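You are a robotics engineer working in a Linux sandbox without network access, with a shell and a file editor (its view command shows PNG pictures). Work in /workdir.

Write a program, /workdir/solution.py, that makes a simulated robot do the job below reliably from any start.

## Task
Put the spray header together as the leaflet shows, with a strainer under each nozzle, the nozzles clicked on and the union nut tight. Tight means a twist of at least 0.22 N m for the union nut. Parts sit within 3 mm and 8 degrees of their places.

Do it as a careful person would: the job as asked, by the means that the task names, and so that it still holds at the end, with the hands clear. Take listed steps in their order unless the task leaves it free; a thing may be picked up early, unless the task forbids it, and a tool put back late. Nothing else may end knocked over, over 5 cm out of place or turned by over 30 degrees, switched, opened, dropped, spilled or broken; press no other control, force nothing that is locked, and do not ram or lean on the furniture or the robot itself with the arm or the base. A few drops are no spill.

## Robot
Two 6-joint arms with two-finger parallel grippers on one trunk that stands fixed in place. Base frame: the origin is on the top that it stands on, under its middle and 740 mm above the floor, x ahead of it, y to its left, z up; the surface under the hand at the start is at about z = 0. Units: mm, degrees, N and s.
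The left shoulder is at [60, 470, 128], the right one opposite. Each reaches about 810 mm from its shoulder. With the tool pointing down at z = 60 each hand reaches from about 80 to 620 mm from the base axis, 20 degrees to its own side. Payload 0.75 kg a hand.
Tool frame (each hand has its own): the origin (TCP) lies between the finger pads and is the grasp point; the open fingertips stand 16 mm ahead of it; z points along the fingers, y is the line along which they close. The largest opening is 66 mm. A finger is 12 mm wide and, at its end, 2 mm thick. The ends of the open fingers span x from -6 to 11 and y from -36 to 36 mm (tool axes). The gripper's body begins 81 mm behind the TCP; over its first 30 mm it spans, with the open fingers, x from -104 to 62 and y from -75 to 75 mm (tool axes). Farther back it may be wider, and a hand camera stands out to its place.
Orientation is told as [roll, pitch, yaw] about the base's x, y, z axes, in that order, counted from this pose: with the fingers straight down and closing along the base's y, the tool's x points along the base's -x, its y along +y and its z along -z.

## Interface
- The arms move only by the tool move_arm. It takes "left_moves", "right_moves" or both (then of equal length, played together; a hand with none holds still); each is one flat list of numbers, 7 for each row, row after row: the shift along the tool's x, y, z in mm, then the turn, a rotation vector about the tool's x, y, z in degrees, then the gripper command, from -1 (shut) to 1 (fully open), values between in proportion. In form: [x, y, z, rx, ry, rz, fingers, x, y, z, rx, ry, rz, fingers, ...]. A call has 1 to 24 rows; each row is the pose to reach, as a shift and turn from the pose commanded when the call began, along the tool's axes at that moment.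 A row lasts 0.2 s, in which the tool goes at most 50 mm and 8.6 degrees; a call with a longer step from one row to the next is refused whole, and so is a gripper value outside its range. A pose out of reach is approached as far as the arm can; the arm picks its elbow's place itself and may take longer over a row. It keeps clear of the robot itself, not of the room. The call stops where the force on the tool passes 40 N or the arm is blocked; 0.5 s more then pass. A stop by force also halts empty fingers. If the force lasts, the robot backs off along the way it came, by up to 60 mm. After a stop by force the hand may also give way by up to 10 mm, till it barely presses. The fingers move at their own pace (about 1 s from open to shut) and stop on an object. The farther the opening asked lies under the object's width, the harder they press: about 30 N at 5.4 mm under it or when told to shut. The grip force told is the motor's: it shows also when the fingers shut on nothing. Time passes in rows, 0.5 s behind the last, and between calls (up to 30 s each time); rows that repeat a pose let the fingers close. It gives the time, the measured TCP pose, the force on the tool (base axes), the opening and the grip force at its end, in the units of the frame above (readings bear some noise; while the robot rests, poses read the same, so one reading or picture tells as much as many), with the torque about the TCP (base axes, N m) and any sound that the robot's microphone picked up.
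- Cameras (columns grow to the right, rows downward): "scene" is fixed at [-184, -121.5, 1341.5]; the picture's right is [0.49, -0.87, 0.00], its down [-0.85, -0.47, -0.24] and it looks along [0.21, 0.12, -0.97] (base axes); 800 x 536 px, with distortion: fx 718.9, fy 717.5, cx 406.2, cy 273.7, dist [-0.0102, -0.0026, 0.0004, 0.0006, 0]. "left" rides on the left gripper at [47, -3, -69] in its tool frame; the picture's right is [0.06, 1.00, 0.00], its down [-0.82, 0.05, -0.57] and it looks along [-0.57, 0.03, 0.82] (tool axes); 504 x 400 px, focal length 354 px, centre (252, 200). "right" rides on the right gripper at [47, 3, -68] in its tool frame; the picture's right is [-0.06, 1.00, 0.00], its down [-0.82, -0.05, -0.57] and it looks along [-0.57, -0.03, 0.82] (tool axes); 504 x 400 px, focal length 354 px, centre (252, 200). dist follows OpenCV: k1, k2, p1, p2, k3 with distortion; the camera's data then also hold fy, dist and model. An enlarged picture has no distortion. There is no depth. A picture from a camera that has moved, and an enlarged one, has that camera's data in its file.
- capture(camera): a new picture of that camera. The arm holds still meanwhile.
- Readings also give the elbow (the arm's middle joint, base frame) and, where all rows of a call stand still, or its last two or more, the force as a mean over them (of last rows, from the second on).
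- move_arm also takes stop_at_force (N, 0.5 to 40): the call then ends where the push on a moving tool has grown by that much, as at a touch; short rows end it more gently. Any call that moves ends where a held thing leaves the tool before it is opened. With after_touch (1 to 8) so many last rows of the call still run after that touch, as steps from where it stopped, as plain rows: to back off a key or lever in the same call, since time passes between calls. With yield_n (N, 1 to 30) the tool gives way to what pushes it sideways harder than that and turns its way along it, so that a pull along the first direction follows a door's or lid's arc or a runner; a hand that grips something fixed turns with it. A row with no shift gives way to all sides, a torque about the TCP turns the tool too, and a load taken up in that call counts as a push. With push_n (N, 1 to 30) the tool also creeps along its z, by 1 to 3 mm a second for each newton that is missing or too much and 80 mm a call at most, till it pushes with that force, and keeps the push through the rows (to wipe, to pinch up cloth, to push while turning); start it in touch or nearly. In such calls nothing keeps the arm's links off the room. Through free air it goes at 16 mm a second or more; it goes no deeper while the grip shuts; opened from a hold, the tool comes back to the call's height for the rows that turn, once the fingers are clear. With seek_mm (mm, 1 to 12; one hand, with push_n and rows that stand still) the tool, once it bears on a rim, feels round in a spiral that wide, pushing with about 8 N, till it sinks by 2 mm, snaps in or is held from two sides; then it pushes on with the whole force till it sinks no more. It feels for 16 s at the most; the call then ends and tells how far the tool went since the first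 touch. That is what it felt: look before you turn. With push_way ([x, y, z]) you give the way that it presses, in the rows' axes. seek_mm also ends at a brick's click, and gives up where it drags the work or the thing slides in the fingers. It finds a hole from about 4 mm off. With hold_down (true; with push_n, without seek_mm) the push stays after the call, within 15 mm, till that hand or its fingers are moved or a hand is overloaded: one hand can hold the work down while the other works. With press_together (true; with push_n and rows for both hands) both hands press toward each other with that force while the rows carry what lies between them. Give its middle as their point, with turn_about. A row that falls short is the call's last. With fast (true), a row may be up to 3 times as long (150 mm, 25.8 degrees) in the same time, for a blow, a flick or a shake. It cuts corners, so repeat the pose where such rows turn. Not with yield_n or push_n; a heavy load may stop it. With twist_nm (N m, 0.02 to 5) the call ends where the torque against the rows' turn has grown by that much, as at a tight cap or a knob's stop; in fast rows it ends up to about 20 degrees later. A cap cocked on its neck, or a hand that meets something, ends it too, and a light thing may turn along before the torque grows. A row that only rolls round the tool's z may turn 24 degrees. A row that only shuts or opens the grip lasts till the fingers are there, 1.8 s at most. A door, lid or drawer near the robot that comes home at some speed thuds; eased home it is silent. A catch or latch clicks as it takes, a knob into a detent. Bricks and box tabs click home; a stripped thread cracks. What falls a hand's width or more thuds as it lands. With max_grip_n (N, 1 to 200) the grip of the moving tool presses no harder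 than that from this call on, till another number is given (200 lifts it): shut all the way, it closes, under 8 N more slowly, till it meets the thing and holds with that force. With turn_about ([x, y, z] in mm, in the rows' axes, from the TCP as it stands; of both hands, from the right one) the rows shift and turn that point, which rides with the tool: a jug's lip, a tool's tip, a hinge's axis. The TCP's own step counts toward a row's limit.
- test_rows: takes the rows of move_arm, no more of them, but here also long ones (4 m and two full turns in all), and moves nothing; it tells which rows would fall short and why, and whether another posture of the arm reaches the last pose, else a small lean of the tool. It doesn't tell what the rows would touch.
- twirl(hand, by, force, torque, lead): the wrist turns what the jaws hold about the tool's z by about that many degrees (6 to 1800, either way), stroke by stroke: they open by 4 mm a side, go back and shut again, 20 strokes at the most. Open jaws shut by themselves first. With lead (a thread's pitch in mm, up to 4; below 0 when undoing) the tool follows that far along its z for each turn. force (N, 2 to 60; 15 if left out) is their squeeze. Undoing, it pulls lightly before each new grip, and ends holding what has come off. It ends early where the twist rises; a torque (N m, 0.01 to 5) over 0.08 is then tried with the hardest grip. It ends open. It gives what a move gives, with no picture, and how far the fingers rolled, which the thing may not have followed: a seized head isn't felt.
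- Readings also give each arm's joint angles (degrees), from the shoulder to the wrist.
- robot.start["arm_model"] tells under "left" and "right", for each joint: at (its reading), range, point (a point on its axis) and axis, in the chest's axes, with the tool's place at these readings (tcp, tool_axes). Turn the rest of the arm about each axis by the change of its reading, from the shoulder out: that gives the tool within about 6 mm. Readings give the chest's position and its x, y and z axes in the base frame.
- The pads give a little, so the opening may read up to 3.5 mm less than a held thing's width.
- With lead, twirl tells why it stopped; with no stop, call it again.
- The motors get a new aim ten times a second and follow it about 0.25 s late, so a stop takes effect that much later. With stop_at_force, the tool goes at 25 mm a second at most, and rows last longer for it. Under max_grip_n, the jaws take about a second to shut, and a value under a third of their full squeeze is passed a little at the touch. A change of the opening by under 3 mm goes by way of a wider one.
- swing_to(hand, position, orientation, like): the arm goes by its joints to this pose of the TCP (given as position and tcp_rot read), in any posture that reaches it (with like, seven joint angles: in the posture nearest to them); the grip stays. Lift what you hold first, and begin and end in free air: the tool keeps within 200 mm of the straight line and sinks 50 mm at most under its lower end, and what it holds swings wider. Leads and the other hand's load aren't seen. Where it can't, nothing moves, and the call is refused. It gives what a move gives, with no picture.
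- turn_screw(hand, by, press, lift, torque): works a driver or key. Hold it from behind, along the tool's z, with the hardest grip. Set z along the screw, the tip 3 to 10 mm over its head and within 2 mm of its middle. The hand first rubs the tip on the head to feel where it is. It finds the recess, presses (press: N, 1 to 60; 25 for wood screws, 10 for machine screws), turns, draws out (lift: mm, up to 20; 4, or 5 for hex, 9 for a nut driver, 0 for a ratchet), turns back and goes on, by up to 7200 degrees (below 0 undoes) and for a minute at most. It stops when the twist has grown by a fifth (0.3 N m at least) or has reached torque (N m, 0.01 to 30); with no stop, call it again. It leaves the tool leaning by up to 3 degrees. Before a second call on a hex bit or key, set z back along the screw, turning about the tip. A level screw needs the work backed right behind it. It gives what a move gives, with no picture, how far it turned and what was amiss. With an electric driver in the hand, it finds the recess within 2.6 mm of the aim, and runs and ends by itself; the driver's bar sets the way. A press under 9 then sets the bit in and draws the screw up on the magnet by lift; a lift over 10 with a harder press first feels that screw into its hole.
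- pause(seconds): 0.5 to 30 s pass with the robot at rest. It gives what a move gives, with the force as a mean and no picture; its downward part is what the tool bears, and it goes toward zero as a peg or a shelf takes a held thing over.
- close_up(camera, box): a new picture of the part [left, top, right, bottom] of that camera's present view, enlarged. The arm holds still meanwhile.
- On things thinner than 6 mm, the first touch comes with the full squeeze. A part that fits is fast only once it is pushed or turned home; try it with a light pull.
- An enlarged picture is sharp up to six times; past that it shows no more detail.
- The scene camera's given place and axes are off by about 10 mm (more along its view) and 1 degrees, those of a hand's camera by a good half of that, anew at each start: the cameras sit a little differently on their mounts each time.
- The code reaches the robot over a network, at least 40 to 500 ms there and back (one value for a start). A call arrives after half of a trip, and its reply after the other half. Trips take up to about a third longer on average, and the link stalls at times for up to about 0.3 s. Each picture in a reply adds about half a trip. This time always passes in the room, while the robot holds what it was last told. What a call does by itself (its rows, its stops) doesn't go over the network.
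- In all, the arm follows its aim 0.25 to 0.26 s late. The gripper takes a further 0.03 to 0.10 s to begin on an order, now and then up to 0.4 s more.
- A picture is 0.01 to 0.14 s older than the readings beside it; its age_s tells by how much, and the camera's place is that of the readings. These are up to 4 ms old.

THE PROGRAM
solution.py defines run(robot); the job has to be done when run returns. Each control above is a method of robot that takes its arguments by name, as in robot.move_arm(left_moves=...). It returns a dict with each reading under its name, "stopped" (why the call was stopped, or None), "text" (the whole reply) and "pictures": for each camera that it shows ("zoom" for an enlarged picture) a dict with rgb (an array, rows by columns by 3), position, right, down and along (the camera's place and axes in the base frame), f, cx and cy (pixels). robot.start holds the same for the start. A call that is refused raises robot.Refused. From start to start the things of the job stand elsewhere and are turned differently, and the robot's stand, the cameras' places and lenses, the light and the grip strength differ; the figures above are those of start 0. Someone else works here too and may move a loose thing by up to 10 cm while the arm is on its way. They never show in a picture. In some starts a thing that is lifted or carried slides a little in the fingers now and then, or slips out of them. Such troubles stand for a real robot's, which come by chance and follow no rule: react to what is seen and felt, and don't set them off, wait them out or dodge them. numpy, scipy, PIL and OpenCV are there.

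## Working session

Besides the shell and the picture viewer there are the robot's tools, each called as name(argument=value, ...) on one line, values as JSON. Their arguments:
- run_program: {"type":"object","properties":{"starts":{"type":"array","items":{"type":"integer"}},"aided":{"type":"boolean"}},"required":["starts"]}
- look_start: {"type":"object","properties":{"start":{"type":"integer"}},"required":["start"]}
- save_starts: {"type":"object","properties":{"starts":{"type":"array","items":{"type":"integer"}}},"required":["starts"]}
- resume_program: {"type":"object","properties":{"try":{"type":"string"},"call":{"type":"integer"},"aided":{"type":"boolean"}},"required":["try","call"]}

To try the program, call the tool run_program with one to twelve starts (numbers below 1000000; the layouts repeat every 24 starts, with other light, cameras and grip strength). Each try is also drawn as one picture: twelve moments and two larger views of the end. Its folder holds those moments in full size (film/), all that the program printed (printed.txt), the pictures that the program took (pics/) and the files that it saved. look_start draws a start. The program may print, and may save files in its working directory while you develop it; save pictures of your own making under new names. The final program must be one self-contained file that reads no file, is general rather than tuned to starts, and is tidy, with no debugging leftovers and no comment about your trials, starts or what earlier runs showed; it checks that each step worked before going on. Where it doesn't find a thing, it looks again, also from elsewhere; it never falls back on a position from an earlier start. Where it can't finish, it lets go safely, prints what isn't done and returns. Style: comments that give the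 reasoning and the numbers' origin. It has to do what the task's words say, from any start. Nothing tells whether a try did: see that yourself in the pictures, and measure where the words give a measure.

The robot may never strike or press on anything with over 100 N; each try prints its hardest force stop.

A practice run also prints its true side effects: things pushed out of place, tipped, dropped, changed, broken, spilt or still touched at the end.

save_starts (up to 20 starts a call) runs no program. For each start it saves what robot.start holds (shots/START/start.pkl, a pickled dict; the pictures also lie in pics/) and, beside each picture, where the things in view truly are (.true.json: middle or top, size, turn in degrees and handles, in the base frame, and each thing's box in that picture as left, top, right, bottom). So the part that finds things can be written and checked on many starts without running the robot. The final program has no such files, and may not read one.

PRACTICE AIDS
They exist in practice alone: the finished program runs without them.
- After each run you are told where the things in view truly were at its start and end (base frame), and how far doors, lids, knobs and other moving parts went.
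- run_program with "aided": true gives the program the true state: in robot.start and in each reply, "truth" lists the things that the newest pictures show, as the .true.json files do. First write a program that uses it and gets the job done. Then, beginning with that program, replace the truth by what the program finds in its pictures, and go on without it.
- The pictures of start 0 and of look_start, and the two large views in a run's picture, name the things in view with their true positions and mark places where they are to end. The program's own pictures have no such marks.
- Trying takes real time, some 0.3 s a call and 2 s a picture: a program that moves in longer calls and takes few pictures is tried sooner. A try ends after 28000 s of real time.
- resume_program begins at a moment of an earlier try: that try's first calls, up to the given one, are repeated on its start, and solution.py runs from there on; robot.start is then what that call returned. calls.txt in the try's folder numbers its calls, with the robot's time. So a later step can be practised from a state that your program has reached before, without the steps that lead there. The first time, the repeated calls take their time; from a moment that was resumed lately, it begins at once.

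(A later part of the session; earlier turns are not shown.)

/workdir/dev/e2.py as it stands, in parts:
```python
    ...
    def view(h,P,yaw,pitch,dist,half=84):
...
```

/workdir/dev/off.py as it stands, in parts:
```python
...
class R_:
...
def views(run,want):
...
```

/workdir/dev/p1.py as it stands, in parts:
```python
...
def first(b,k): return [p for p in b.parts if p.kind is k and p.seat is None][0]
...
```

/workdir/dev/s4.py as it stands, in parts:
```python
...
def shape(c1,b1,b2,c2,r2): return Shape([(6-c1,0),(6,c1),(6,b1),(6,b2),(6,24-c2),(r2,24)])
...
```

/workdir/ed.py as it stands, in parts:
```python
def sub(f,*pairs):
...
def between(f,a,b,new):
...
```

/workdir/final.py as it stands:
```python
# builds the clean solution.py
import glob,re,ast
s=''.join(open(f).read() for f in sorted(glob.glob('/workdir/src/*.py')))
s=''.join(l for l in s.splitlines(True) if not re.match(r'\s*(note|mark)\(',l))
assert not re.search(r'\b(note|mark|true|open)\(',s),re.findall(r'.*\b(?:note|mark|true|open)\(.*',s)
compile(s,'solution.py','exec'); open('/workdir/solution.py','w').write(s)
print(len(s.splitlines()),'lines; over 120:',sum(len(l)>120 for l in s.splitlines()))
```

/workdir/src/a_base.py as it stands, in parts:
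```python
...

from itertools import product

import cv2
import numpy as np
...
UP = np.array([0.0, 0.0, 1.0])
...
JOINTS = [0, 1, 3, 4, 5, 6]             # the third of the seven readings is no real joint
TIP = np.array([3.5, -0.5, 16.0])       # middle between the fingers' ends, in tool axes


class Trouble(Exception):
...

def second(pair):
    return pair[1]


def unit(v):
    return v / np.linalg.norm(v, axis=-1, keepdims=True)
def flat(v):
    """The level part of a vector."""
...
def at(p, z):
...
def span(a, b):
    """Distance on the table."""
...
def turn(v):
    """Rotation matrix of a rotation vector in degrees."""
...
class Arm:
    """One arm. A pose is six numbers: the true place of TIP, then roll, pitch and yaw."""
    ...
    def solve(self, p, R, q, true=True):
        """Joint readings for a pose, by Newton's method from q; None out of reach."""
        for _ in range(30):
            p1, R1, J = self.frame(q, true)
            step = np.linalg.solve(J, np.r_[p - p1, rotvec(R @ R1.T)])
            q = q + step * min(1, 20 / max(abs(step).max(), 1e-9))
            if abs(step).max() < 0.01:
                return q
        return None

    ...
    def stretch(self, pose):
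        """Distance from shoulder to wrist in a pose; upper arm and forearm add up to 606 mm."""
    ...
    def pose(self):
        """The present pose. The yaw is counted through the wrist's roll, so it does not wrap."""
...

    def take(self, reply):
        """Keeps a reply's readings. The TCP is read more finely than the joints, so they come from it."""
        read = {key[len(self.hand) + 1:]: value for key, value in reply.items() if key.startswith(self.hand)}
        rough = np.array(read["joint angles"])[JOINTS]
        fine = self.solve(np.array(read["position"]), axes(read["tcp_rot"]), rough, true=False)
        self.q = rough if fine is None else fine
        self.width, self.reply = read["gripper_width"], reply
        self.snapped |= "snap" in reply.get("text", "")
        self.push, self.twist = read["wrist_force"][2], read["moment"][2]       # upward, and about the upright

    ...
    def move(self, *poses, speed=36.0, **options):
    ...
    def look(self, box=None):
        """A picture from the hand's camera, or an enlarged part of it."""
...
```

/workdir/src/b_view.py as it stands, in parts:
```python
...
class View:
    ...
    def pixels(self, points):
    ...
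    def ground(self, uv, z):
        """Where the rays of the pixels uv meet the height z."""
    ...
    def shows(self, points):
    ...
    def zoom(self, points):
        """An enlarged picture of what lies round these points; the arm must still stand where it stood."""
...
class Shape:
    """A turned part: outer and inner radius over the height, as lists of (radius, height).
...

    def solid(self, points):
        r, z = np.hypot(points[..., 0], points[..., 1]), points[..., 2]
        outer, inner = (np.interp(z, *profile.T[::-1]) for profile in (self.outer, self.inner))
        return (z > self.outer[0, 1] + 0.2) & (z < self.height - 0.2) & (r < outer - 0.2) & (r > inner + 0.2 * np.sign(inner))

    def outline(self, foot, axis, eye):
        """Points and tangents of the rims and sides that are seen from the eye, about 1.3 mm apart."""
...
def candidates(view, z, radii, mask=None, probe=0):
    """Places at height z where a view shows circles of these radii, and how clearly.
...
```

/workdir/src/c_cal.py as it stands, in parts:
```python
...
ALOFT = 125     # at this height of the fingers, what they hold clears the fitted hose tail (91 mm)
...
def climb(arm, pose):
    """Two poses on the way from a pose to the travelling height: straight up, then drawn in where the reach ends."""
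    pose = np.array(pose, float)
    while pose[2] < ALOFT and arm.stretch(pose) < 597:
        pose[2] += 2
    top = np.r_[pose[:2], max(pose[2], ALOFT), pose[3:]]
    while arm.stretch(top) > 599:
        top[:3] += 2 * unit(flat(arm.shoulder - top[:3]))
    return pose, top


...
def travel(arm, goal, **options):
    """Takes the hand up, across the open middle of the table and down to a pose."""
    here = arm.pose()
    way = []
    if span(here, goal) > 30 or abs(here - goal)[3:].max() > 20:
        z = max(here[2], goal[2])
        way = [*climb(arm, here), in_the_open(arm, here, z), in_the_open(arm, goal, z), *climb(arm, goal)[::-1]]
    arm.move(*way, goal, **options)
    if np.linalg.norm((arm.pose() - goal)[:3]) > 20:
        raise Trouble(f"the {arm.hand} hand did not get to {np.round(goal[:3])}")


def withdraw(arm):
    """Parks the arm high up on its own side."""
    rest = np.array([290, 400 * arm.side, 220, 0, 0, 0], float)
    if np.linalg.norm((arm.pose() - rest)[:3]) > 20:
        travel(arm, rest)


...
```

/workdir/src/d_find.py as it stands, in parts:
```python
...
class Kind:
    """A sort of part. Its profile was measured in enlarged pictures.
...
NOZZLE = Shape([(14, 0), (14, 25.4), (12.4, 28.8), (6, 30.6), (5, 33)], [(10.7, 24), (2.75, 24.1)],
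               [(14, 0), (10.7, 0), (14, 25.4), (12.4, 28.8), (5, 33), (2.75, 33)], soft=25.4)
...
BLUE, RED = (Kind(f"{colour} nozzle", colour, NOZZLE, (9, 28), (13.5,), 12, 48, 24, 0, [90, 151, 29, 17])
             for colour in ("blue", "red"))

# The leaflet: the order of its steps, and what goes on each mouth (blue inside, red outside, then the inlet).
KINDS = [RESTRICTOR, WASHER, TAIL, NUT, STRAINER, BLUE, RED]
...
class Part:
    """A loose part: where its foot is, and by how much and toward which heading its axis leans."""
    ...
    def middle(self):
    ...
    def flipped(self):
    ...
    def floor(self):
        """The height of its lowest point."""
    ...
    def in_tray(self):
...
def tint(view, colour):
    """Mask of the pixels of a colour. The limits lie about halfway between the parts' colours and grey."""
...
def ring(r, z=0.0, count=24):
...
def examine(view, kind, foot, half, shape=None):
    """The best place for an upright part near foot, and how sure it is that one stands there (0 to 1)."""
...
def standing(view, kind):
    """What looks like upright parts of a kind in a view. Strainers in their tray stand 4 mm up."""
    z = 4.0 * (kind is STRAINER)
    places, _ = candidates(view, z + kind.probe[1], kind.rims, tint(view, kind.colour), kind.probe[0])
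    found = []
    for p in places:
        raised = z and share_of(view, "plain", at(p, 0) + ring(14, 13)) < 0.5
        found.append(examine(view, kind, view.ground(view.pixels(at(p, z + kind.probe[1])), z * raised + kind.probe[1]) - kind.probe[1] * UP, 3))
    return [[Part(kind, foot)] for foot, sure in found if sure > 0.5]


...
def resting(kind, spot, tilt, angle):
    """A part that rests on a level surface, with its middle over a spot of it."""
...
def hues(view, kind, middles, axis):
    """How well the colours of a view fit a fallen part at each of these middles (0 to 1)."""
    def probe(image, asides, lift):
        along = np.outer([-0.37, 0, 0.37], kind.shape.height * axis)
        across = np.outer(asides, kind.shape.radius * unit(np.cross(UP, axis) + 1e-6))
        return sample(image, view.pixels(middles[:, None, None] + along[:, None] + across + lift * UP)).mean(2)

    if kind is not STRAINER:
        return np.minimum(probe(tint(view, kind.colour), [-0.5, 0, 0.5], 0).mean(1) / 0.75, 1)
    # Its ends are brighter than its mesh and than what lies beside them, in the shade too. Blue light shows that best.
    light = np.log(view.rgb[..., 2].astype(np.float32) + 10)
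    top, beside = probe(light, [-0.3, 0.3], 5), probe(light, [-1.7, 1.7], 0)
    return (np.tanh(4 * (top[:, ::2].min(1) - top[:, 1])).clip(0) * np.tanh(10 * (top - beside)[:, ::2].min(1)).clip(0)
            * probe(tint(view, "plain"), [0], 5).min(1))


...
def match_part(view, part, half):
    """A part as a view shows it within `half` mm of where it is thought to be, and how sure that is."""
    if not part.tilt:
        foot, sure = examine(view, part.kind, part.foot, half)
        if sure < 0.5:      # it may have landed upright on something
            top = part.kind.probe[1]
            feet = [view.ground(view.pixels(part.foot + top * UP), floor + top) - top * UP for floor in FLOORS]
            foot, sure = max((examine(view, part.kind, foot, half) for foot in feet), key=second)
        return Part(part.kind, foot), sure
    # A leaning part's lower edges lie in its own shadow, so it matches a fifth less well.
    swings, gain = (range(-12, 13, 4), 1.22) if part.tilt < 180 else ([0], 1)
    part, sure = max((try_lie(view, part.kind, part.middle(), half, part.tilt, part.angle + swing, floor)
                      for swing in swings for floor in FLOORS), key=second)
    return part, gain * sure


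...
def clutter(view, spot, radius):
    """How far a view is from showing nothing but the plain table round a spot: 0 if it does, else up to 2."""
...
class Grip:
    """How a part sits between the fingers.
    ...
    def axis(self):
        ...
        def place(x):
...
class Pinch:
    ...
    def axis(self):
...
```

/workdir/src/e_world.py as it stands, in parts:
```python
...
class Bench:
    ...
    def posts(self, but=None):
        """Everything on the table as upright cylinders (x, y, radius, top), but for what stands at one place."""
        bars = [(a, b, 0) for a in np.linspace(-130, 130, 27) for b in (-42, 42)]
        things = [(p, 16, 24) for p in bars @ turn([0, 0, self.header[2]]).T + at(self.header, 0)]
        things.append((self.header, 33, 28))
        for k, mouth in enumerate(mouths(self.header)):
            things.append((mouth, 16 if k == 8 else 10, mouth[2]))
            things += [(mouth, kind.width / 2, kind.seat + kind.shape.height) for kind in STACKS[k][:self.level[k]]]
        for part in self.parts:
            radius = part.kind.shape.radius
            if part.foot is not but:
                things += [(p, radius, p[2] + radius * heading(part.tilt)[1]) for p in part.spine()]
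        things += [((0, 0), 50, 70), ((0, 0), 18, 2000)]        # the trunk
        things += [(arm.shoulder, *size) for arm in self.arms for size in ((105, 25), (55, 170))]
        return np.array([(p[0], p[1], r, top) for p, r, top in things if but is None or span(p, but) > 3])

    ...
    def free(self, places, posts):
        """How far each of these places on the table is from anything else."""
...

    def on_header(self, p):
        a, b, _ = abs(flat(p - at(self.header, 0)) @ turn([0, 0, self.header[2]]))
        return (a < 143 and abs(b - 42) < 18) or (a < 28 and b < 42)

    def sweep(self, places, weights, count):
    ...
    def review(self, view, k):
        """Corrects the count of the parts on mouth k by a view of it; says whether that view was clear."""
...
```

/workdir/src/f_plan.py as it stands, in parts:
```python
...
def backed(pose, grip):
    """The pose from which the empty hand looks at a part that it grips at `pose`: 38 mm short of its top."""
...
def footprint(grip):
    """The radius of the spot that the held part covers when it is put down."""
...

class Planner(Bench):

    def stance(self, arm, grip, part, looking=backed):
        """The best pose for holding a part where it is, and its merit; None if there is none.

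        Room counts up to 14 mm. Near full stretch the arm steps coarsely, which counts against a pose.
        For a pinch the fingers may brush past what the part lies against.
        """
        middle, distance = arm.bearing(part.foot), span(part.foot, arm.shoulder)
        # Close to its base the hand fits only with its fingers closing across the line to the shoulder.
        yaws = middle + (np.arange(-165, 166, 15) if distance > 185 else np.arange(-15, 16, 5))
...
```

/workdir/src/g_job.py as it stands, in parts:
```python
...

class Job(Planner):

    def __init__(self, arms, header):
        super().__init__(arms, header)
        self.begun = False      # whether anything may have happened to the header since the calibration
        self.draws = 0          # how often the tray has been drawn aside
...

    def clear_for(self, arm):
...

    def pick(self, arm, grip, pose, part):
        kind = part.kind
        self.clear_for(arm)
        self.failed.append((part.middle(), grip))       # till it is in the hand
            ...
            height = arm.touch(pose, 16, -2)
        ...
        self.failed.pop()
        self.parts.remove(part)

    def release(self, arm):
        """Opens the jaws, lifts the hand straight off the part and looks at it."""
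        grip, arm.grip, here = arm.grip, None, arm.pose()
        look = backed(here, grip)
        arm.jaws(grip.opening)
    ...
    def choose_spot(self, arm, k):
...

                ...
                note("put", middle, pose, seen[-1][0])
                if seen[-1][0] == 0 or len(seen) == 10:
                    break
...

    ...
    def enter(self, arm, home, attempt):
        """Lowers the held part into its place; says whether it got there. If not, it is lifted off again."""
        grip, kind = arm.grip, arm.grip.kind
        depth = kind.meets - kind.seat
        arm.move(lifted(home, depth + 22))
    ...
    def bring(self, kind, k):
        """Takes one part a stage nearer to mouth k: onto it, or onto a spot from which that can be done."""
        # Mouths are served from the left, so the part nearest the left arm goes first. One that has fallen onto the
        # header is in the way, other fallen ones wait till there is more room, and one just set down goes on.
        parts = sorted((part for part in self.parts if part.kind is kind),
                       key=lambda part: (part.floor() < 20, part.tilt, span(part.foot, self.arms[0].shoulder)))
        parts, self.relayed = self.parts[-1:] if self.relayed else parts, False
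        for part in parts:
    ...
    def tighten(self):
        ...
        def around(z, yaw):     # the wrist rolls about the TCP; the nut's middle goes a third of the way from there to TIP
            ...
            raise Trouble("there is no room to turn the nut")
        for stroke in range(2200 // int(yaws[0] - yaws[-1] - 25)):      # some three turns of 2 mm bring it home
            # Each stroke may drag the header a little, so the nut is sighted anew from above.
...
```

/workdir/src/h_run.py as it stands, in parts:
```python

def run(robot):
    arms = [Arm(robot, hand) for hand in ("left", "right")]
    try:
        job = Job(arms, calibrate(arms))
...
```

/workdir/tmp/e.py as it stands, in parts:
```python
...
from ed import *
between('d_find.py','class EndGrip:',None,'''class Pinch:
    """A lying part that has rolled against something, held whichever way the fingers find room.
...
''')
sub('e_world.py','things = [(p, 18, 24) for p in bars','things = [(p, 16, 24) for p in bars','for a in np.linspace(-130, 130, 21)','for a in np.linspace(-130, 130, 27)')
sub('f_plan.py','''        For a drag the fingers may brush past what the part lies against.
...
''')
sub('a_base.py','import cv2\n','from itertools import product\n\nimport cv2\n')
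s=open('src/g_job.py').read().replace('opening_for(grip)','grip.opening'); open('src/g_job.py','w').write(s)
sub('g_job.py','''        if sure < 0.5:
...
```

View /workdir/tmp/m.png

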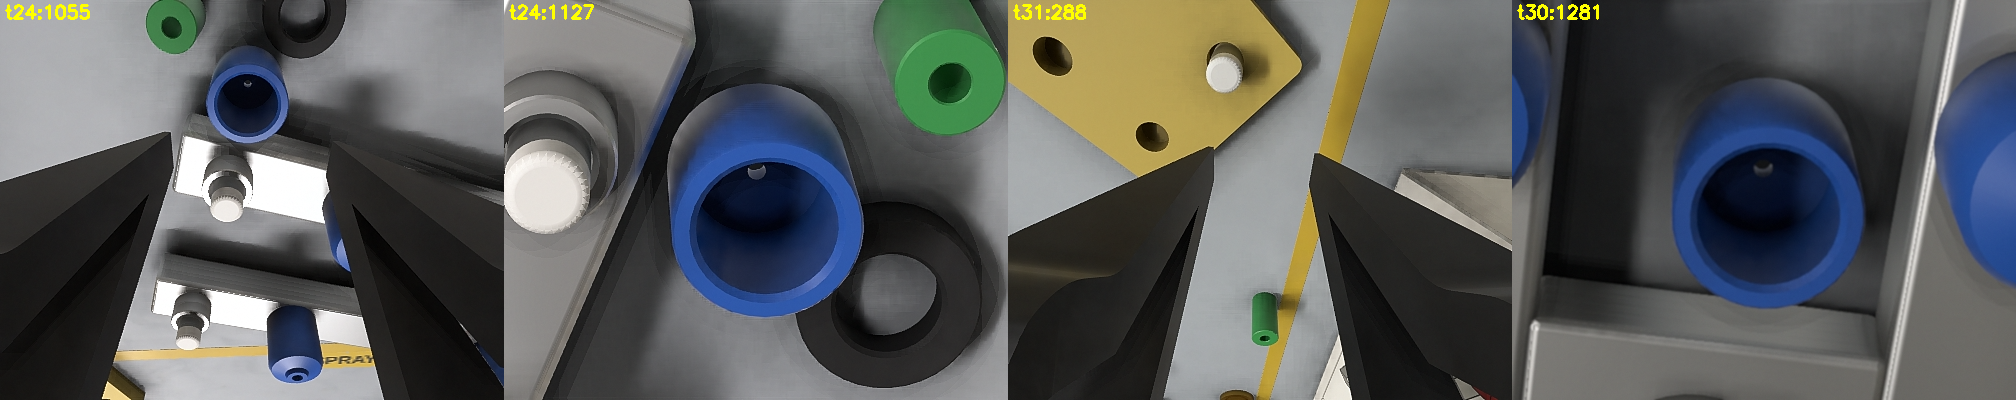

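```bash
cd /workdir; export OMP_NUM_THREADS=1 OPENBLAS_NUM_THREADS=1; cat > dev/m1.py <<'E'
exec(open('/workdir/dev/off.py').read())
import re
R=[]
for run in sys.argv[1:]:
    run=run[5:]; N={int(l[1:].split()[0]):l for l in open(f'/workdir/runs/{run}/notes.txt') if re.search(r'\] pick .* Grip',l)}
    L=LOG(run); r=R_(); r.start=L[0][2]; arms={h:Arm(r,h) for h in('left','right')}; cal=[o['cal'] for _,_,o in L if o.get('cal')][-1]; last=None; hist=[]
    for h in arms: arms[h].errors=cal[h][0]
    for nm,k,o in L[1:]:
        if 'left_position' in o: last=o; hist.append((k,o))
        if o['n'] in N:
            l=N[o['n']]; m=re.search(r'pick (.*) (left|right) (\S+) \[(.*?)\]',l); kind=[k for k in KINDS if k.name==m[1]][0]; a=arms[m[2]]; a.take(last)
            goal=backed(np.array(m[4].split(),float),Grip(kind,float(m[3]))); d=a.pose()-goal
            R.append((run[-2:],o['n'],a.hand,a.stretch(goal),d,[len(k.get(a.hand+'_moves',[]))//7 for k,_ in hist[-3:]]))
    del L
R.sort(key=lambda x:x[4][2])
for x in R[:14]+R[-5:]: print(x[0],x[1],x[2],'%.0f'%x[3],x[4].round(1),x[5])
D=np.array([x[4] for x in R]); print(len(R),np.percentile(D[:,2],[1,10,50,90,99]),np.percentile(np.hypot(D[:,0],D[:,1]),[50,90,99]))
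E
timeout 500 python3 dev/m1.py runs/050_* runs/043_*
```

```text
30 739 left 541 [ -3.    3.5 -15.9   0.1   1.6  -0.5] [0, 0, 19]
23 1065 left 572 [  0.3   3.1 -15.4   0.4   1.4  -0. ] [3, 3, 19]
17 967 right 545 [ -3.2  -3.2 -14.9   1.8   0.1  -0.5] [0, 21, 10]
30 507 left 553 [ -1.1   2.4 -14.4  -1.4   1.2   0.1] [0, 21, 5]
19 413 right 508 [ -1.1  -4.6 -14.1   0.8  -1.2   0.3] [0, 21, 17]
13 603 right 528 [ -5.2   0.2 -13.6   1.2   0.6   0.6] [0, 21, 3]
23 1033 left 554 [ -1.9   3.4 -13.3  -0.    1.6   0.2] [0, 0, 21]
22 453 left 553 [ -2.4   2.  -12.5   0.3   1.5  -0.4] [0, 0, 20]
28 330 right 549 [ -3.3  -2.5 -12.4  -0.9   1.    0.9] [4, 21, 2]
23 1561 left 450 [ -2.2   3.  -12.4  -1.3   0.3   0.4] [0, 21, 5]
29 689 left 546 [  5.4   2.9 -12.4   1.    1.1  -0. ] [0, 0, 20]
31 1324 right 514 [ -2.6  -1.8 -12.1  -0.3   1.2  -0.4] [1, 7, 12]
18 266 left 485 [ -4.2   1.6 -11.9  -1.6  -0.2  -0.3] [0, 21, 8]
13 839 left 560 [ -0.5   2.8 -11.8   0.4   1.   -0.3] [3, 3, 17]
26 432 left 242 [-0.  -2.5  2.4  0.3 -0.9  0.5] [1, 5, 20]
26 352 left 230 [-1.2 -4.3  2.5 -0.6 -0.7 -0.2] [1, 4, 18]
18 724 left 255 [ 2.4 -4.8  2.7 -0.3 -0.8  0.4] [1, 4, 12]
28 383 right 245 [ 1.1  0.1  3.9 -0.5 -0.5  0.1] [1, 4, 17]
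26 499 left 214 [ 2.4  3.4  4.7 -0.4 -0.7  0.1] [1, 4, 19]
336 [-14.28  -8.91  -2.38   0.74   2.46] [2.1  4.12 5.56]
```

```bash
cd /workdir; export OMP_NUM_THREADS=1 OPENBLAS_NUM_THREADS=1; python3 - <<'E'
from ed import *
sub('a_base.py','''    def take(self, reply):''','''    def miss(self, pose):
        return np.linalg.norm(self.pose()[:3] - pose[:3])

    def take(self, reply):''')
sub('c_cal.py','''    if np.linalg.norm((arm.pose() - goal)[:3]) > 20:
''','''    if arm.miss(goal) > 15:     # at full stretch it may sag that much
        arm.move(goal)
    if arm.miss(goal) > 20:
''','if np.linalg.norm((arm.pose() - rest)[:3]) > 20:','if arm.miss(rest) > 20:',
'''    pose = np.array(pose, float)
    while pose[2] < ALOFT''','''    pose = np.array(pose, float)
    pose[4] = max(pose[4], -25)     # higher up, the wrist does not bend so far back
    while pose[2] < ALOFT''')
sub('d_find.py','''        return np.minimum(probe(tint(view, kind.colour), [-0.5, 0, 0.5], 0).mean(1) / 0.75, 1)
''','''        enough = 0.75 if axis[2] > -0.9 else 0.35       # upside down it shows its dark bore
        return np.minimum(probe(tint(view, kind.colour), [-0.5, 0, 0.5], 0).mean(1) / enough, 1)
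''')
sub('e_world.py','''    def on_header(self, p):
        a, b, _ = abs(flat(p - at(self.header, 0)) @ turn([0, 0, self.header[2]]))
        return (a < 143 and abs(b - 42) < 18) or (a < 28 and b < 42)
''','''    def on_header(self, p, or_between=False):
        """Whether a place lies on the header's bars or its cross piece; if asked, between the bars counts too."""
        a, b, _ = abs(flat(p - at(self.header, 0)) @ turn([0, 0, self.header[2]]))
        return a < 143 and b < 60 and (b > 24 or a < 28 or or_between)
''')
sub('g_job.py','''        # Mouths are served from the left, so the part nearest the left arm goes first. One that has fallen onto the
        # header is in the way, other fallen ones wait till there is more room, and one just set down goes on.
        parts = sorted((part for part in self.parts if part.kind is kind),
                       key=lambda part: (part.floor() < 20, part.tilt, span(part.foot, self.arms[0].shoulder)))
''','''        # Mouths are served from the left, so the part nearest the left arm goes first. One that has fallen onto the
        # header is in the way, other fallen ones wait till there is more room, and one just set down goes on.
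        parts = sorted((part for part in self.parts if part.kind is kind), key=lambda part: (
            not self.on_header(part.middle(), or_between=True), part.tilt, span(part.foot, self.arms[0].shoulder)))
''','''        self.parts.remove(part)

    def release''','''        self.parts.remove(part)
        for other in self.parts:
            if part.in_tray() and other.in_tray():      # the light tray creeps a little with each strainer taken
                other.foot += flat(seen.foot - part.foot)

    def release''')
E
cat > tmp/t4.py <<'E'
exec(open('/workdir/dev/off.py').read())
for run,n,p in (('050_start24',1055,(316,145)),('050_start24',1131,(316,145)),('050_start24',1127,(316,145)),('050_start24',1098,(316,145)),('050_start30',1281,(232,162))):
    for v in views(run,{n}):
        part=Part(BLUE,at(p,0)); print(n,[round(match_part(v,w,8)[1],2) for w in (part,part.flipped())])
E
python3 tmp/t4.py; cat dev/sim.py | head -60
```

```text
1055 [0.56, np.float32(0.61)]
1131 [0.5, np.float32(0.62)]
1127 [0.5, np.float32(0.71)]
1098 [0.53, np.float32(0.73)]
1281 [0.55, np.float32(0.79)]
# kinematic dry run of the planner on the saved layouts
exec(open('/workdir/dev/off.py').read())
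import json,time
def note(*a): pass
def true(*a,**k): return ''
class FV:
    pass
W={}
def drive(self,track,opening=None,**o):
    if opening is not None: self.opening=opening
    b=W['b']
    for q in track[::2]+track[-1:]:
        self.q=q; p=self.pose()
        if p[2]>70 or len(track)>6:
            r=b.room(p,hand_points(min(self.opening or 25,66)),b.posts(W.get('but')))
            if r<W['room'][0]: W['room']=(round(r,1),self.hand,p.round())
    W['rows']+=len(track); W['calls']+=1+len(track)//22
    self.width=W['w'] if self.opening==0 else self.opening
Arm.drive=drive; Arm.look=lambda s,box=None: FV()
def press(s,home,*a): s.move(home); s.snapped=s.grip is None; return 0
def clears(s,poses):
    W["tests"]+=1; return all(span(p,s.shoulder)-s.berth>max(108+.7*min(abs(p[5]-s.bearing(p)+5),90),128-(1.5 if p[4]>0 else 2.7)*p[4]) for p in poses[2:])
Arm.clears=clears
def survey(s):
    b=[p for p in s.parts if p.kind is STRAINER]; W["log"].append("DRAW")
    for p in b: p.foot=p.foot+20*heading(s.arms[0].bearing(b[0].foot))
Bench.survey=survey
Arm.press=press; Grip.measure=lambda *a: None
def examine(v,k,foot,half): return foot,1
def refind(v,p,half): return p,1
def clutter(*a): return 0
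Bench.sight=lambda s,v,k,half,level=None:(mouths(s.header)[k],1)
Job.tighten=lambda s: s.fast.add(8)
op=Job.pick
def pick(s,arm,grip,pose,part):
    W['w']=part.kind.width-1; W['log'].append(part.kind.name[0]+arm.hand[0].upper()+(str(grip.slant) if grip.slant else '')); W['but']=part.foot; op(s,arm,grip,pose,part)
Job.pick=pick
pu=Job.put
def put(s,arm,k=None): pu(s,arm,k); W['log'].append('>(%d,%d)'%tuple(s.parts[-1].foot[:2]))
Job.put=put
N={'flow restrictor':RESTRICTOR,'sealing washer':WASHER,'hose tail':TAIL,'union nut':NUT,'jet strainer':STRAINER,'blue nozzle':BLUE,'red nozzle':RED}
def layout(n):
    r=R_(); r.start=pickle.load(open(f'/workdir/shots/{n}/start.pkl','rb')); arms=[Arm(r,h) for h in('left','right')]
    T={(t['name'],tuple(t['centre'])):t for f in glob.glob(f'/workdir/shots/{n}/pics/*.true.json') for t in json.load(open(f))['things']}.values()
    h=[t for t in T if t['name']=='spray header'][0]
    b=Job(arms,np.array([*h['centre'][:2],h['yaw']])); b.relayed=False
    b.parts=[Part(N[t['name']],at(t['centre'],t['foot_top_z'][0])) for t in T if t['name'] in N]
    b.back=max([360]+[p.foot[0]+p.kind.shape.radius+15 for p in b.parts]); return b
if __name__=='__main__':
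  for n in map(int,sys.argv[1:]):
    try: b=layout(n)
    except IndexError: print(n,'no header'); continue
    W.update(b=b,room=(99,),rows=0,calls=0,tests=0,log=[],w=0); t0=time.time(); c=len(b.parts)
    try:
        for a in b.arms: withdraw(a)
        while True:
            step=b.next_step()
            if not step: break
            try: step()
            except Trouble as e:
```

```bash
cd /workdir; python3 final.py; awk 'length>120 {print FILENAME": "$0}' src/*.py | grep -v "note(" ; cat > tmp/unused.py <<'E'
import ast,re,collections
s=open('/workdir/solution.py').read(); t=ast.parse(s)
loads=collections.Counter()
for n in ast.walk(t):
    if isinstance(n,ast.Name) and isinstance(n.ctx,ast.Load): loads[n.id]+=1
    if isinstance(n,ast.Attribute) and isinstance(n.ctx,ast.Load): loads[n.attr]+=1
for n in ast.walk(t):
    if isinstance(n,(ast.FunctionDef,ast.ClassDef)) and not loads[n.name] and not n.name.startswith('__'): print('unused def',n.name)
    if isinstance(n,ast.Attribute) and isinstance(n.ctx,ast.Store) and not loads[n.attr]: print('unused attr',n.attr)
    if isinstance(n,ast.FunctionDef):
        L={x.id for x in ast.walk(n) if isinstance(x,ast.Name) and isinstance(x.ctx,ast.Load)}
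        S={x.id for x in ast.walk(n) if isinstance(x,ast.Name) and isinstance(x.ctx,ast.Store)}|{a.arg for a in n.args.args}
        if S-L-{'_','self'}: print(n.name,S-L-{'_','self'})
for n in t.body:
    if isinstance(n,ast.Assign):
        for x in ast.walk(n.targets[0]):
            if isinstance(x,ast.Name) and not loads[x.id]: print('unused global',x.id)
import builtins
defined=set(dir(builtins))|{x.id for x in ast.walk(t) if isinstance(x,ast.Name) and isinstance(x.ctx,ast.Store)}|{a.arg for a in ast.walk(t) if isinstance(a,ast.arg)}|{n.name for n in ast.walk(t) if isinstance(n,(ast.FunctionDef,ast.ClassDef,ast.ExceptHandler))}|{(a.asname or a.name) for a in ast.walk(t) if isinstance(a,ast.alias)}
print('undefined',{x.id for x in ast.walk(t) if isinstance(x,ast.Name)}-defined)
print('no doc',[n.name for n in ast.walk(t) if isinstance(n,(ast.FunctionDef,ast.ClassDef)) and not ast.get_docstring(n) and n.end_lineno-n.lineno>3 and n.name!='__init__'])
E
python3 tmp/unused.py
```

```text
1797 lines; over 120: 18
src/b_view.py:         return (z > self.outer[0, 1] + 0.2) & (z < self.height - 0.2) & (r < outer - 0.2) & (r > inner + 0.2 * np.sign(inner))
src/b_view.py:         fits &= (abs(middles - complex(*guess[:2])) < 55) & (abs(np.angle(twists / np.exp(1j * np.radians(guess[2])))) < 0.25)
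src/d_find.py: RESTRICTOR = Kind("flow restrictor", "green", Shape([(8, 0), (8, 28)], [(3, 28)]), (5.5, 28), (8, 3), 19, 40, 24, 16, [90])
src/d_find.py: NUT_ON_TAIL = Shape([(21, 0), (21, 17), (20.4, 20), (11.4, 20), (11.4, 42)], rims=[(21, 0), (21, 17), (20.4, 20), (11.8, 20)], soft=17)
src/d_find.py: STRAINER = Kind("strainer", "white", Shape([(5, 0), (6, 1), (6, 6), (6, 18), (6, 23), (5, 24)]), (3, 24), (5.7,), 15, 36, 24, 12, [90])
src/d_find.py:         found.append(examine(view, kind, view.ground(view.pixels(at(p, z + kind.probe[1])), z * raised + kind.probe[1]) - kind.probe[1] * UP, 3))
src/d_find.py:                 match = view.match(outline, slides[:, None] * view.tool[:, 0]) - 0.005 * (abs(slides) + abs(depth) + abs(swing))
src/d_find.py:         matches = [view.match(shape.outline(*place(x), view.eye), np.zeros((1, 3)))[0] - 0.003 * abs(x).sum() for x in fits]
src/e_world.py:                 bounds = tops[k] + np.vstack([ring(22, z) for z in (-25, 25)] if k == 8 else [ring(16, z) for z in (-15, 15)])
src/e_world.py:                 if view.shows(bounds).all() and span(tops[k], view.eye) < view.eye[2] - tops[k, 2] and self.review(view.zoom(bounds), k):
src/e_world.py:         return [grip for middle, grip in self.failed if grip.kind is part.kind and np.linalg.norm(middle - part.middle()) < 12]
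src/e_world.py:         """Keeps the best of some guesses at a part, if an enlarged picture bears it out and it has something to rest on."""
src/e_world.py:         self.back = max([self.back] + [part.middle()[0] + part.kind.shape.radius + (3 if part.tilt else 15) for part in self.parts])
src/f_plan.py:         return max(((take[0] + stance[1], *take[1:]) for take, stance in ways if stance), key=lambda take: take[0], default=None)
src/f_plan.py:             if free[i] < 18 or p[0] < 60 or reach[0] > 650 or min(reach) <= 235 or any(span(p, q) < 30 for q, _ in self.failed):
src/f_plan.py:             for part in [Part(kind, p)] if grip.stands else [resting(kind, p, kind.tilts[0], a) for a in range(0, 360, 45)]:
src/g_job.py:                 seen.append((0.5 if look is None else clutter(arm.look(), middle, footprint(arm.grip) + 14), part, pose))
src/g_job.py:         def around(z, yaw):     # the wrist rolls about the TCP; the nut's middle goes a third of the way from there to TIP
unused def run
enter {'grip'}
tighten {'stroke'}
undefined set()
no doc ['Planner', 'Job', 'run', 'pick', 'costs']
```

```bash
cd /workdir; export OMP_NUM_THREADS=1 OPENBLAS_NUM_THREADS=1; python3 - <<'E'
from ed import *
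sub('a_base.py','''def second(pair):
    return pair[1]


''','','from itertools import product\n','from itertools import product\nfrom operator import itemgetter\n',
'''TIP = np.array([3.5, -0.5, 16.0])       # middle between the fingers' ends, in tool axes
''','''TIP = np.array([3.5, -0.5, 16.0])       # middle between the fingers' ends, in tool axes
FIRST, SECOND = itemgetter(0), itemgetter(1)
''')
import re,glob
for f in glob.glob('src/*.py'):
    s=open(f).read(); s=s.replace('key=second','key=SECOND'); s=re.sub(r'key=lambda (\w+): \1\[0\]([,)])',r'key=FIRST\2',s)
    s=re.sub(r'key=lambda (\w+): -\1\[0\]\)',r'key=FIRST, reverse=True)',s); s=re.sub(r'key=lambda (\w+): -\1\[1\]\)',r'key=SECOND, reverse=True)',s); open(f,'w').write(s)
sub('b_view.py','''        return (z > self.outer[0, 1] + 0.2) & (z < self.height - 0.2) & (r < outer - 0.2) & (r > inner + 0.2 * np.sign(inner))
''','''        within = (z > self.outer[0, 1] + 0.2) & (z < self.height - 0.2)
        return within & (r < outer - 0.2) & (r > inner + 0.2 * np.sign(inner))
''','''    def solid(self, points):
''','''    def solid(self, points):
        """Which points, in its own axes, lie in its material."""
''','''        fits &= (abs(middles - complex(*guess[:2])) < 55) & (abs(np.angle(twists / np.exp(1j * np.radians(guess[2])))) < 0.25)
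''','''        fits &= abs(middles - complex(*guess[:2])) < 55
        fits &= abs(np.angle(twists / np.exp(1j * np.radians(guess[2])))) < 0.25
''')
between('d_find.py','RESTRICTOR = Kind(','# The leaflet: the order','''NUT_ON_TAIL = Shape([(21, 0), (21, 17), (20.4, 20), (11.4, 20), (11.4, 42)],
                    rims=[(21, 0), (21, 17), (20.4, 20), (11.8, 20)], soft=17)

RESTRICTOR = Kind("flow restrictor", "green", Shape([(8, 0), (8, 28)], [(3, 28)]),
                  probe=(5.5, 28), rims=(8, 3), grip=19, meets=40, seat=24, sunk=16, tilts=[90])
WASHER = Kind("washer", "dark", Shape([(15, 0), (15, 8)], [(9, 0), (9, 8)]),
              probe=(12, 8), rims=(15, 9), grip=2, meets=52, seat=40)
TAIL = Kind("hose tail", "brass", Shape([(15, 0), (15, 3), (11.4, 3), (11.4, 37), (9.7, 43)], [(7, 43)]),
            probe=(8.4, 43), rims=(9.7, 7), grip=22, meets=52, seat=48, tilts=[96])
NUT = Kind("union nut", "grey", Shape([(21, 0), (21, 17), (20.4, 20)], [(12.2, 15.5), (12.2, 20)], soft=17),
           probe=(16, 20), rims=(20.5, 12), grip=6, meets=91, seat=43)
STRAINER = Kind("strainer", "white", Shape([(5, 0), (6, 1), (6, 6), (6, 18), (6, 23), (5, 24)]),
                probe=(3, 24), rims=(5.7,), grip=15, meets=36, seat=24, sunk=12, tilts=[90])
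BLUE, RED = (Kind(f"{colour} nozzle", colour, NOZZLE, probe=(9, 28), rims=(13.5,), grip=12, meets=48, seat=24,
                  tilts=[90, 151, 29, 17]) for colour in ("blue", "red"))

''')
sub('d_find.py','''    z = 4.0 * (kind is STRAINER)
    places, _ = candidates(view, z + kind.probe[1], kind.rims, tint(view, kind.colour), kind.probe[0])
''','''    z, top = 4.0 * (kind is STRAINER), kind.probe[1]
    places, _ = candidates(view, z + top, kind.rims, tint(view, kind.colour), kind.probe[0])
''','''        found.append(examine(view, kind, view.ground(view.pixels(at(p, z + kind.probe[1])), z * raised + kind.probe[1]) - kind.probe[1] * UP, 3))
''','''        foot = view.ground(view.pixels(at(p, z + top)), z * raised + top) - top * UP
        found.append(examine(view, kind, foot, 3))
''','''                match = view.match(outline, slides[:, None] * view.tool[:, 0]) - 0.005 * (abs(slides) + abs(depth) + abs(swing))
''','''                unlikely = 0.005 * (abs(slides) + abs(depth) + abs(swing))
                match = view.match(outline, slides[:, None] * view.tool[:, 0]) - unlikely
''','''        matches = [view.match(shape.outline(*place(x), view.eye), np.zeros((1, 3)))[0] - 0.003 * abs(x).sum() for x in fits]
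''','''        matches = [view.match(shape.outline(*place(x), view.eye), np.zeros((1, 3)))[0] - 0.003 * abs(x).sum()
                   for x in fits]
''')
sub('e_world.py','''                bounds = tops[k] + np.vstack([ring(22, z) for z in (-25, 25)] if k == 8 else [ring(16, z) for z in (-15, 15)])
                if view.shows(bounds).all() and span(tops[k], view.eye) < view.eye[2] - tops[k, 2] and self.review(view.zoom(bounds), k):
''','''                radius, half = (22, 25) if k == 8 else (16, 15)
                bounds = tops[k] + np.vstack([ring(radius, -half), ring(radius, half)])
                steep = span(tops[k], view.eye) < view.eye[2] - tops[k, 2]
                if steep and view.shows(bounds).all() and self.review(view.zoom(bounds), k):
''','''        return [grip for middle, grip in self.failed if grip.kind is part.kind and np.linalg.norm(middle - part.middle()) < 12]
''','''        """The grips that have failed on a part where it is."""
        return [grip for middle, grip in self.failed
                if grip.kind is part.kind and np.linalg.norm(middle - part.middle()) < 12]
''','"""Keeps the best of some guesses at a part, if an enlarged picture bears it out and it has something to rest on."""',
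'"""Keeps the best guess at a part, if an enlarged picture bears it out and it has something to rest on."""',
'''        self.back = max([self.back] + [part.middle()[0] + part.kind.shape.radius + (3 if part.tilt else 15) for part in self.parts])
''','''        for part in self.parts:
            self.back = max(self.back, part.middle()[0] + part.kind.shape.radius + (3 if part.tilt else 15))
''')
sub('f_plan.py','''            if free[i] < 18 or p[0] < 60 or reach[0] > 650 or min(reach) <= 235 or any(span(p, q) < 30 for q, _ in self.failed):
                continue
            if not grip.stands and span(p, (0, 0)) < 130:       # the hand will lean over, and the trunk is there
                continue
            for part in [Part(kind, p)] if grip.stands else [resting(kind, p, kind.tilts[0], a) for a in range(0, 360, 45)]:
''','''            cramped = min(reach) <= 235 or not grip.stands and span(p, (0, 0)) < 130       # by a base or the trunk
            if free[i] < 18 or p[0] < 60 or reach[0] > 650 or cramped or any(span(p, q) < 30 for q, _ in self.failed):
                continue
            lies = [Part(kind, p)] if grip.stands else [resting(kind, p, kind.tilts[0], a) for a in range(0, 360, 45)]
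            for part in lies:
''','''class Planner(Bench):
''','''class Planner(Bench):
    """Chooses the arm, the grip and the poses with which a part can be taken toward its place."""
''')
sub('g_job.py','''                seen.append((0.5 if look is None else clutter(arm.look(), middle, footprint(arm.grip) + 14), part, pose))
''','''                doubt = 0.5 if look is None else clutter(arm.look(), middle, footprint(arm.grip) + 14)
                seen.append((doubt, part, pose))
''','if seen[-1][0] == 0 or len(seen) == 10:','if doubt == 0 or len(seen) == 10:',
'''        def around(z, yaw):     # the wrist rolls about the TCP; the nut's middle goes a third of the way from there to TIP
''','''        def around(z, yaw):
            """The wrist rolls about the TCP, so the nut's middle goes only a third of the way from there to TIP."""
''','''class Job(Planner):
''','''class Job(Planner):
    """The leaflet's steps. Each checks its outcome, and raises Trouble if that is not as it should be."""
''','''    def pick(self, arm, grip, pose, part):
''','''    def pick(self, arm, grip, pose, part):
        """Looks at a part from close by and grips it where it is seen."""
''','''        grip, kind = arm.grip, arm.grip.kind
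        depth''','''        kind = arm.grip.kind
        depth''','for stroke in range(','for _ in range(')
sub('h_run.py','def run(robot):\n','def run(robot):\n    """Does the whole job, and prints how far it got."""\n')
E
python3 final.py; awk 'length>120' solution.py; python3 tmp/unused.py; grep -n "FIRST\|SECOND" solution.py | cut -c1-150; ls shots | tr '\n' ' '; timeout 550 python3 dev/sim.py 0 4 5 7 | cut -c1-250
```

```text
1817 lines; over 120: 0
unused def run
undefined set()
no doc ['costs']
29:FIRST, SECOND = itemgetter(0), itemgetter(1)
1022:        tries.sort(key=SECOND, reverse=True)
1034:            foot, sure = max((examine(view, part.kind, foot, half) for foot in feet), key=SECOND)
1039:                      for swing in swings for floor in FLOORS), key=SECOND)
1046:    return max((match_part(view, way, half) for way in ways), key=SECOND)
1100:        starts = [x for _, x in sorted(tries, key=FIRST, reverse=True)[:4]] + [np.zeros(4)]
1234:        return max((examine(view, kind, at(mouth, z), half, shape) for z in heights), key=SECOND)
1258:        self.header = max(fits, key=FIRST)[1]
1314:        part, sure = max((refind(close, guess, 3) for guess in guesses), key=SECOND)
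1399:        for merit, pose, look in sorted(options, key=FIRST, reverse=True):
1436:        return sorted(takes, key=FIRST, reverse=True)
1441:        return max(((take[0] + stance[1], *take[1:]) for take, stance in ways if stance), key=FIRST, default=None)
1546:        return min(seen, key=FIRST, default=(0.5, *self.origin))
0 1 10 11 12 13 14 15 16 17 18 19 2 20 21 22 23 3 4 5 6 7 8 9 0 15 fL wL12 hL sL sL sL sL sL sL sL sL-12 bR22 bR-22 rL-22 rL-22 (np.float64(13.8), 'left', array([279., 161.,  71.,  -0.,  -0., -55.])) 1420 308 108 6
4 15 fR12 wR22 hR sL sL sL sL-12 sL >(280,-60) sR sR-22 sR-22 sR-12 bR12 bR rR rR (np.float64(13.8), 'right', array([108., -21.,  71.,  -0.,  -0.,  84.])) 1478 331 42 8
5 15 fL12 wL hL sL22 sL sL sL sL sL sL sL bL bR >(120,100) bL rL-12 rL-22 (np.float64(13.8), 'left', array([283., 219.,  71.,   0.,   0., -48.])) 1423 325 146 7
7 15 fL12 wL hL sL sL sL sL sL sL sL sL-12 bL-12 bR-22 rL-12 rL-12 (np.float64(13.8), 'left', array([214., 197.,  71.,  -0.,  -0., -61.])) 1310 302 83 6
```

```bash
cd /workdir; python3 final.py; cp solution.py tmp/final_051.py; rm -rf src_051; cp -r src src_051
```

```text
1817 lines; over 120: 0
```

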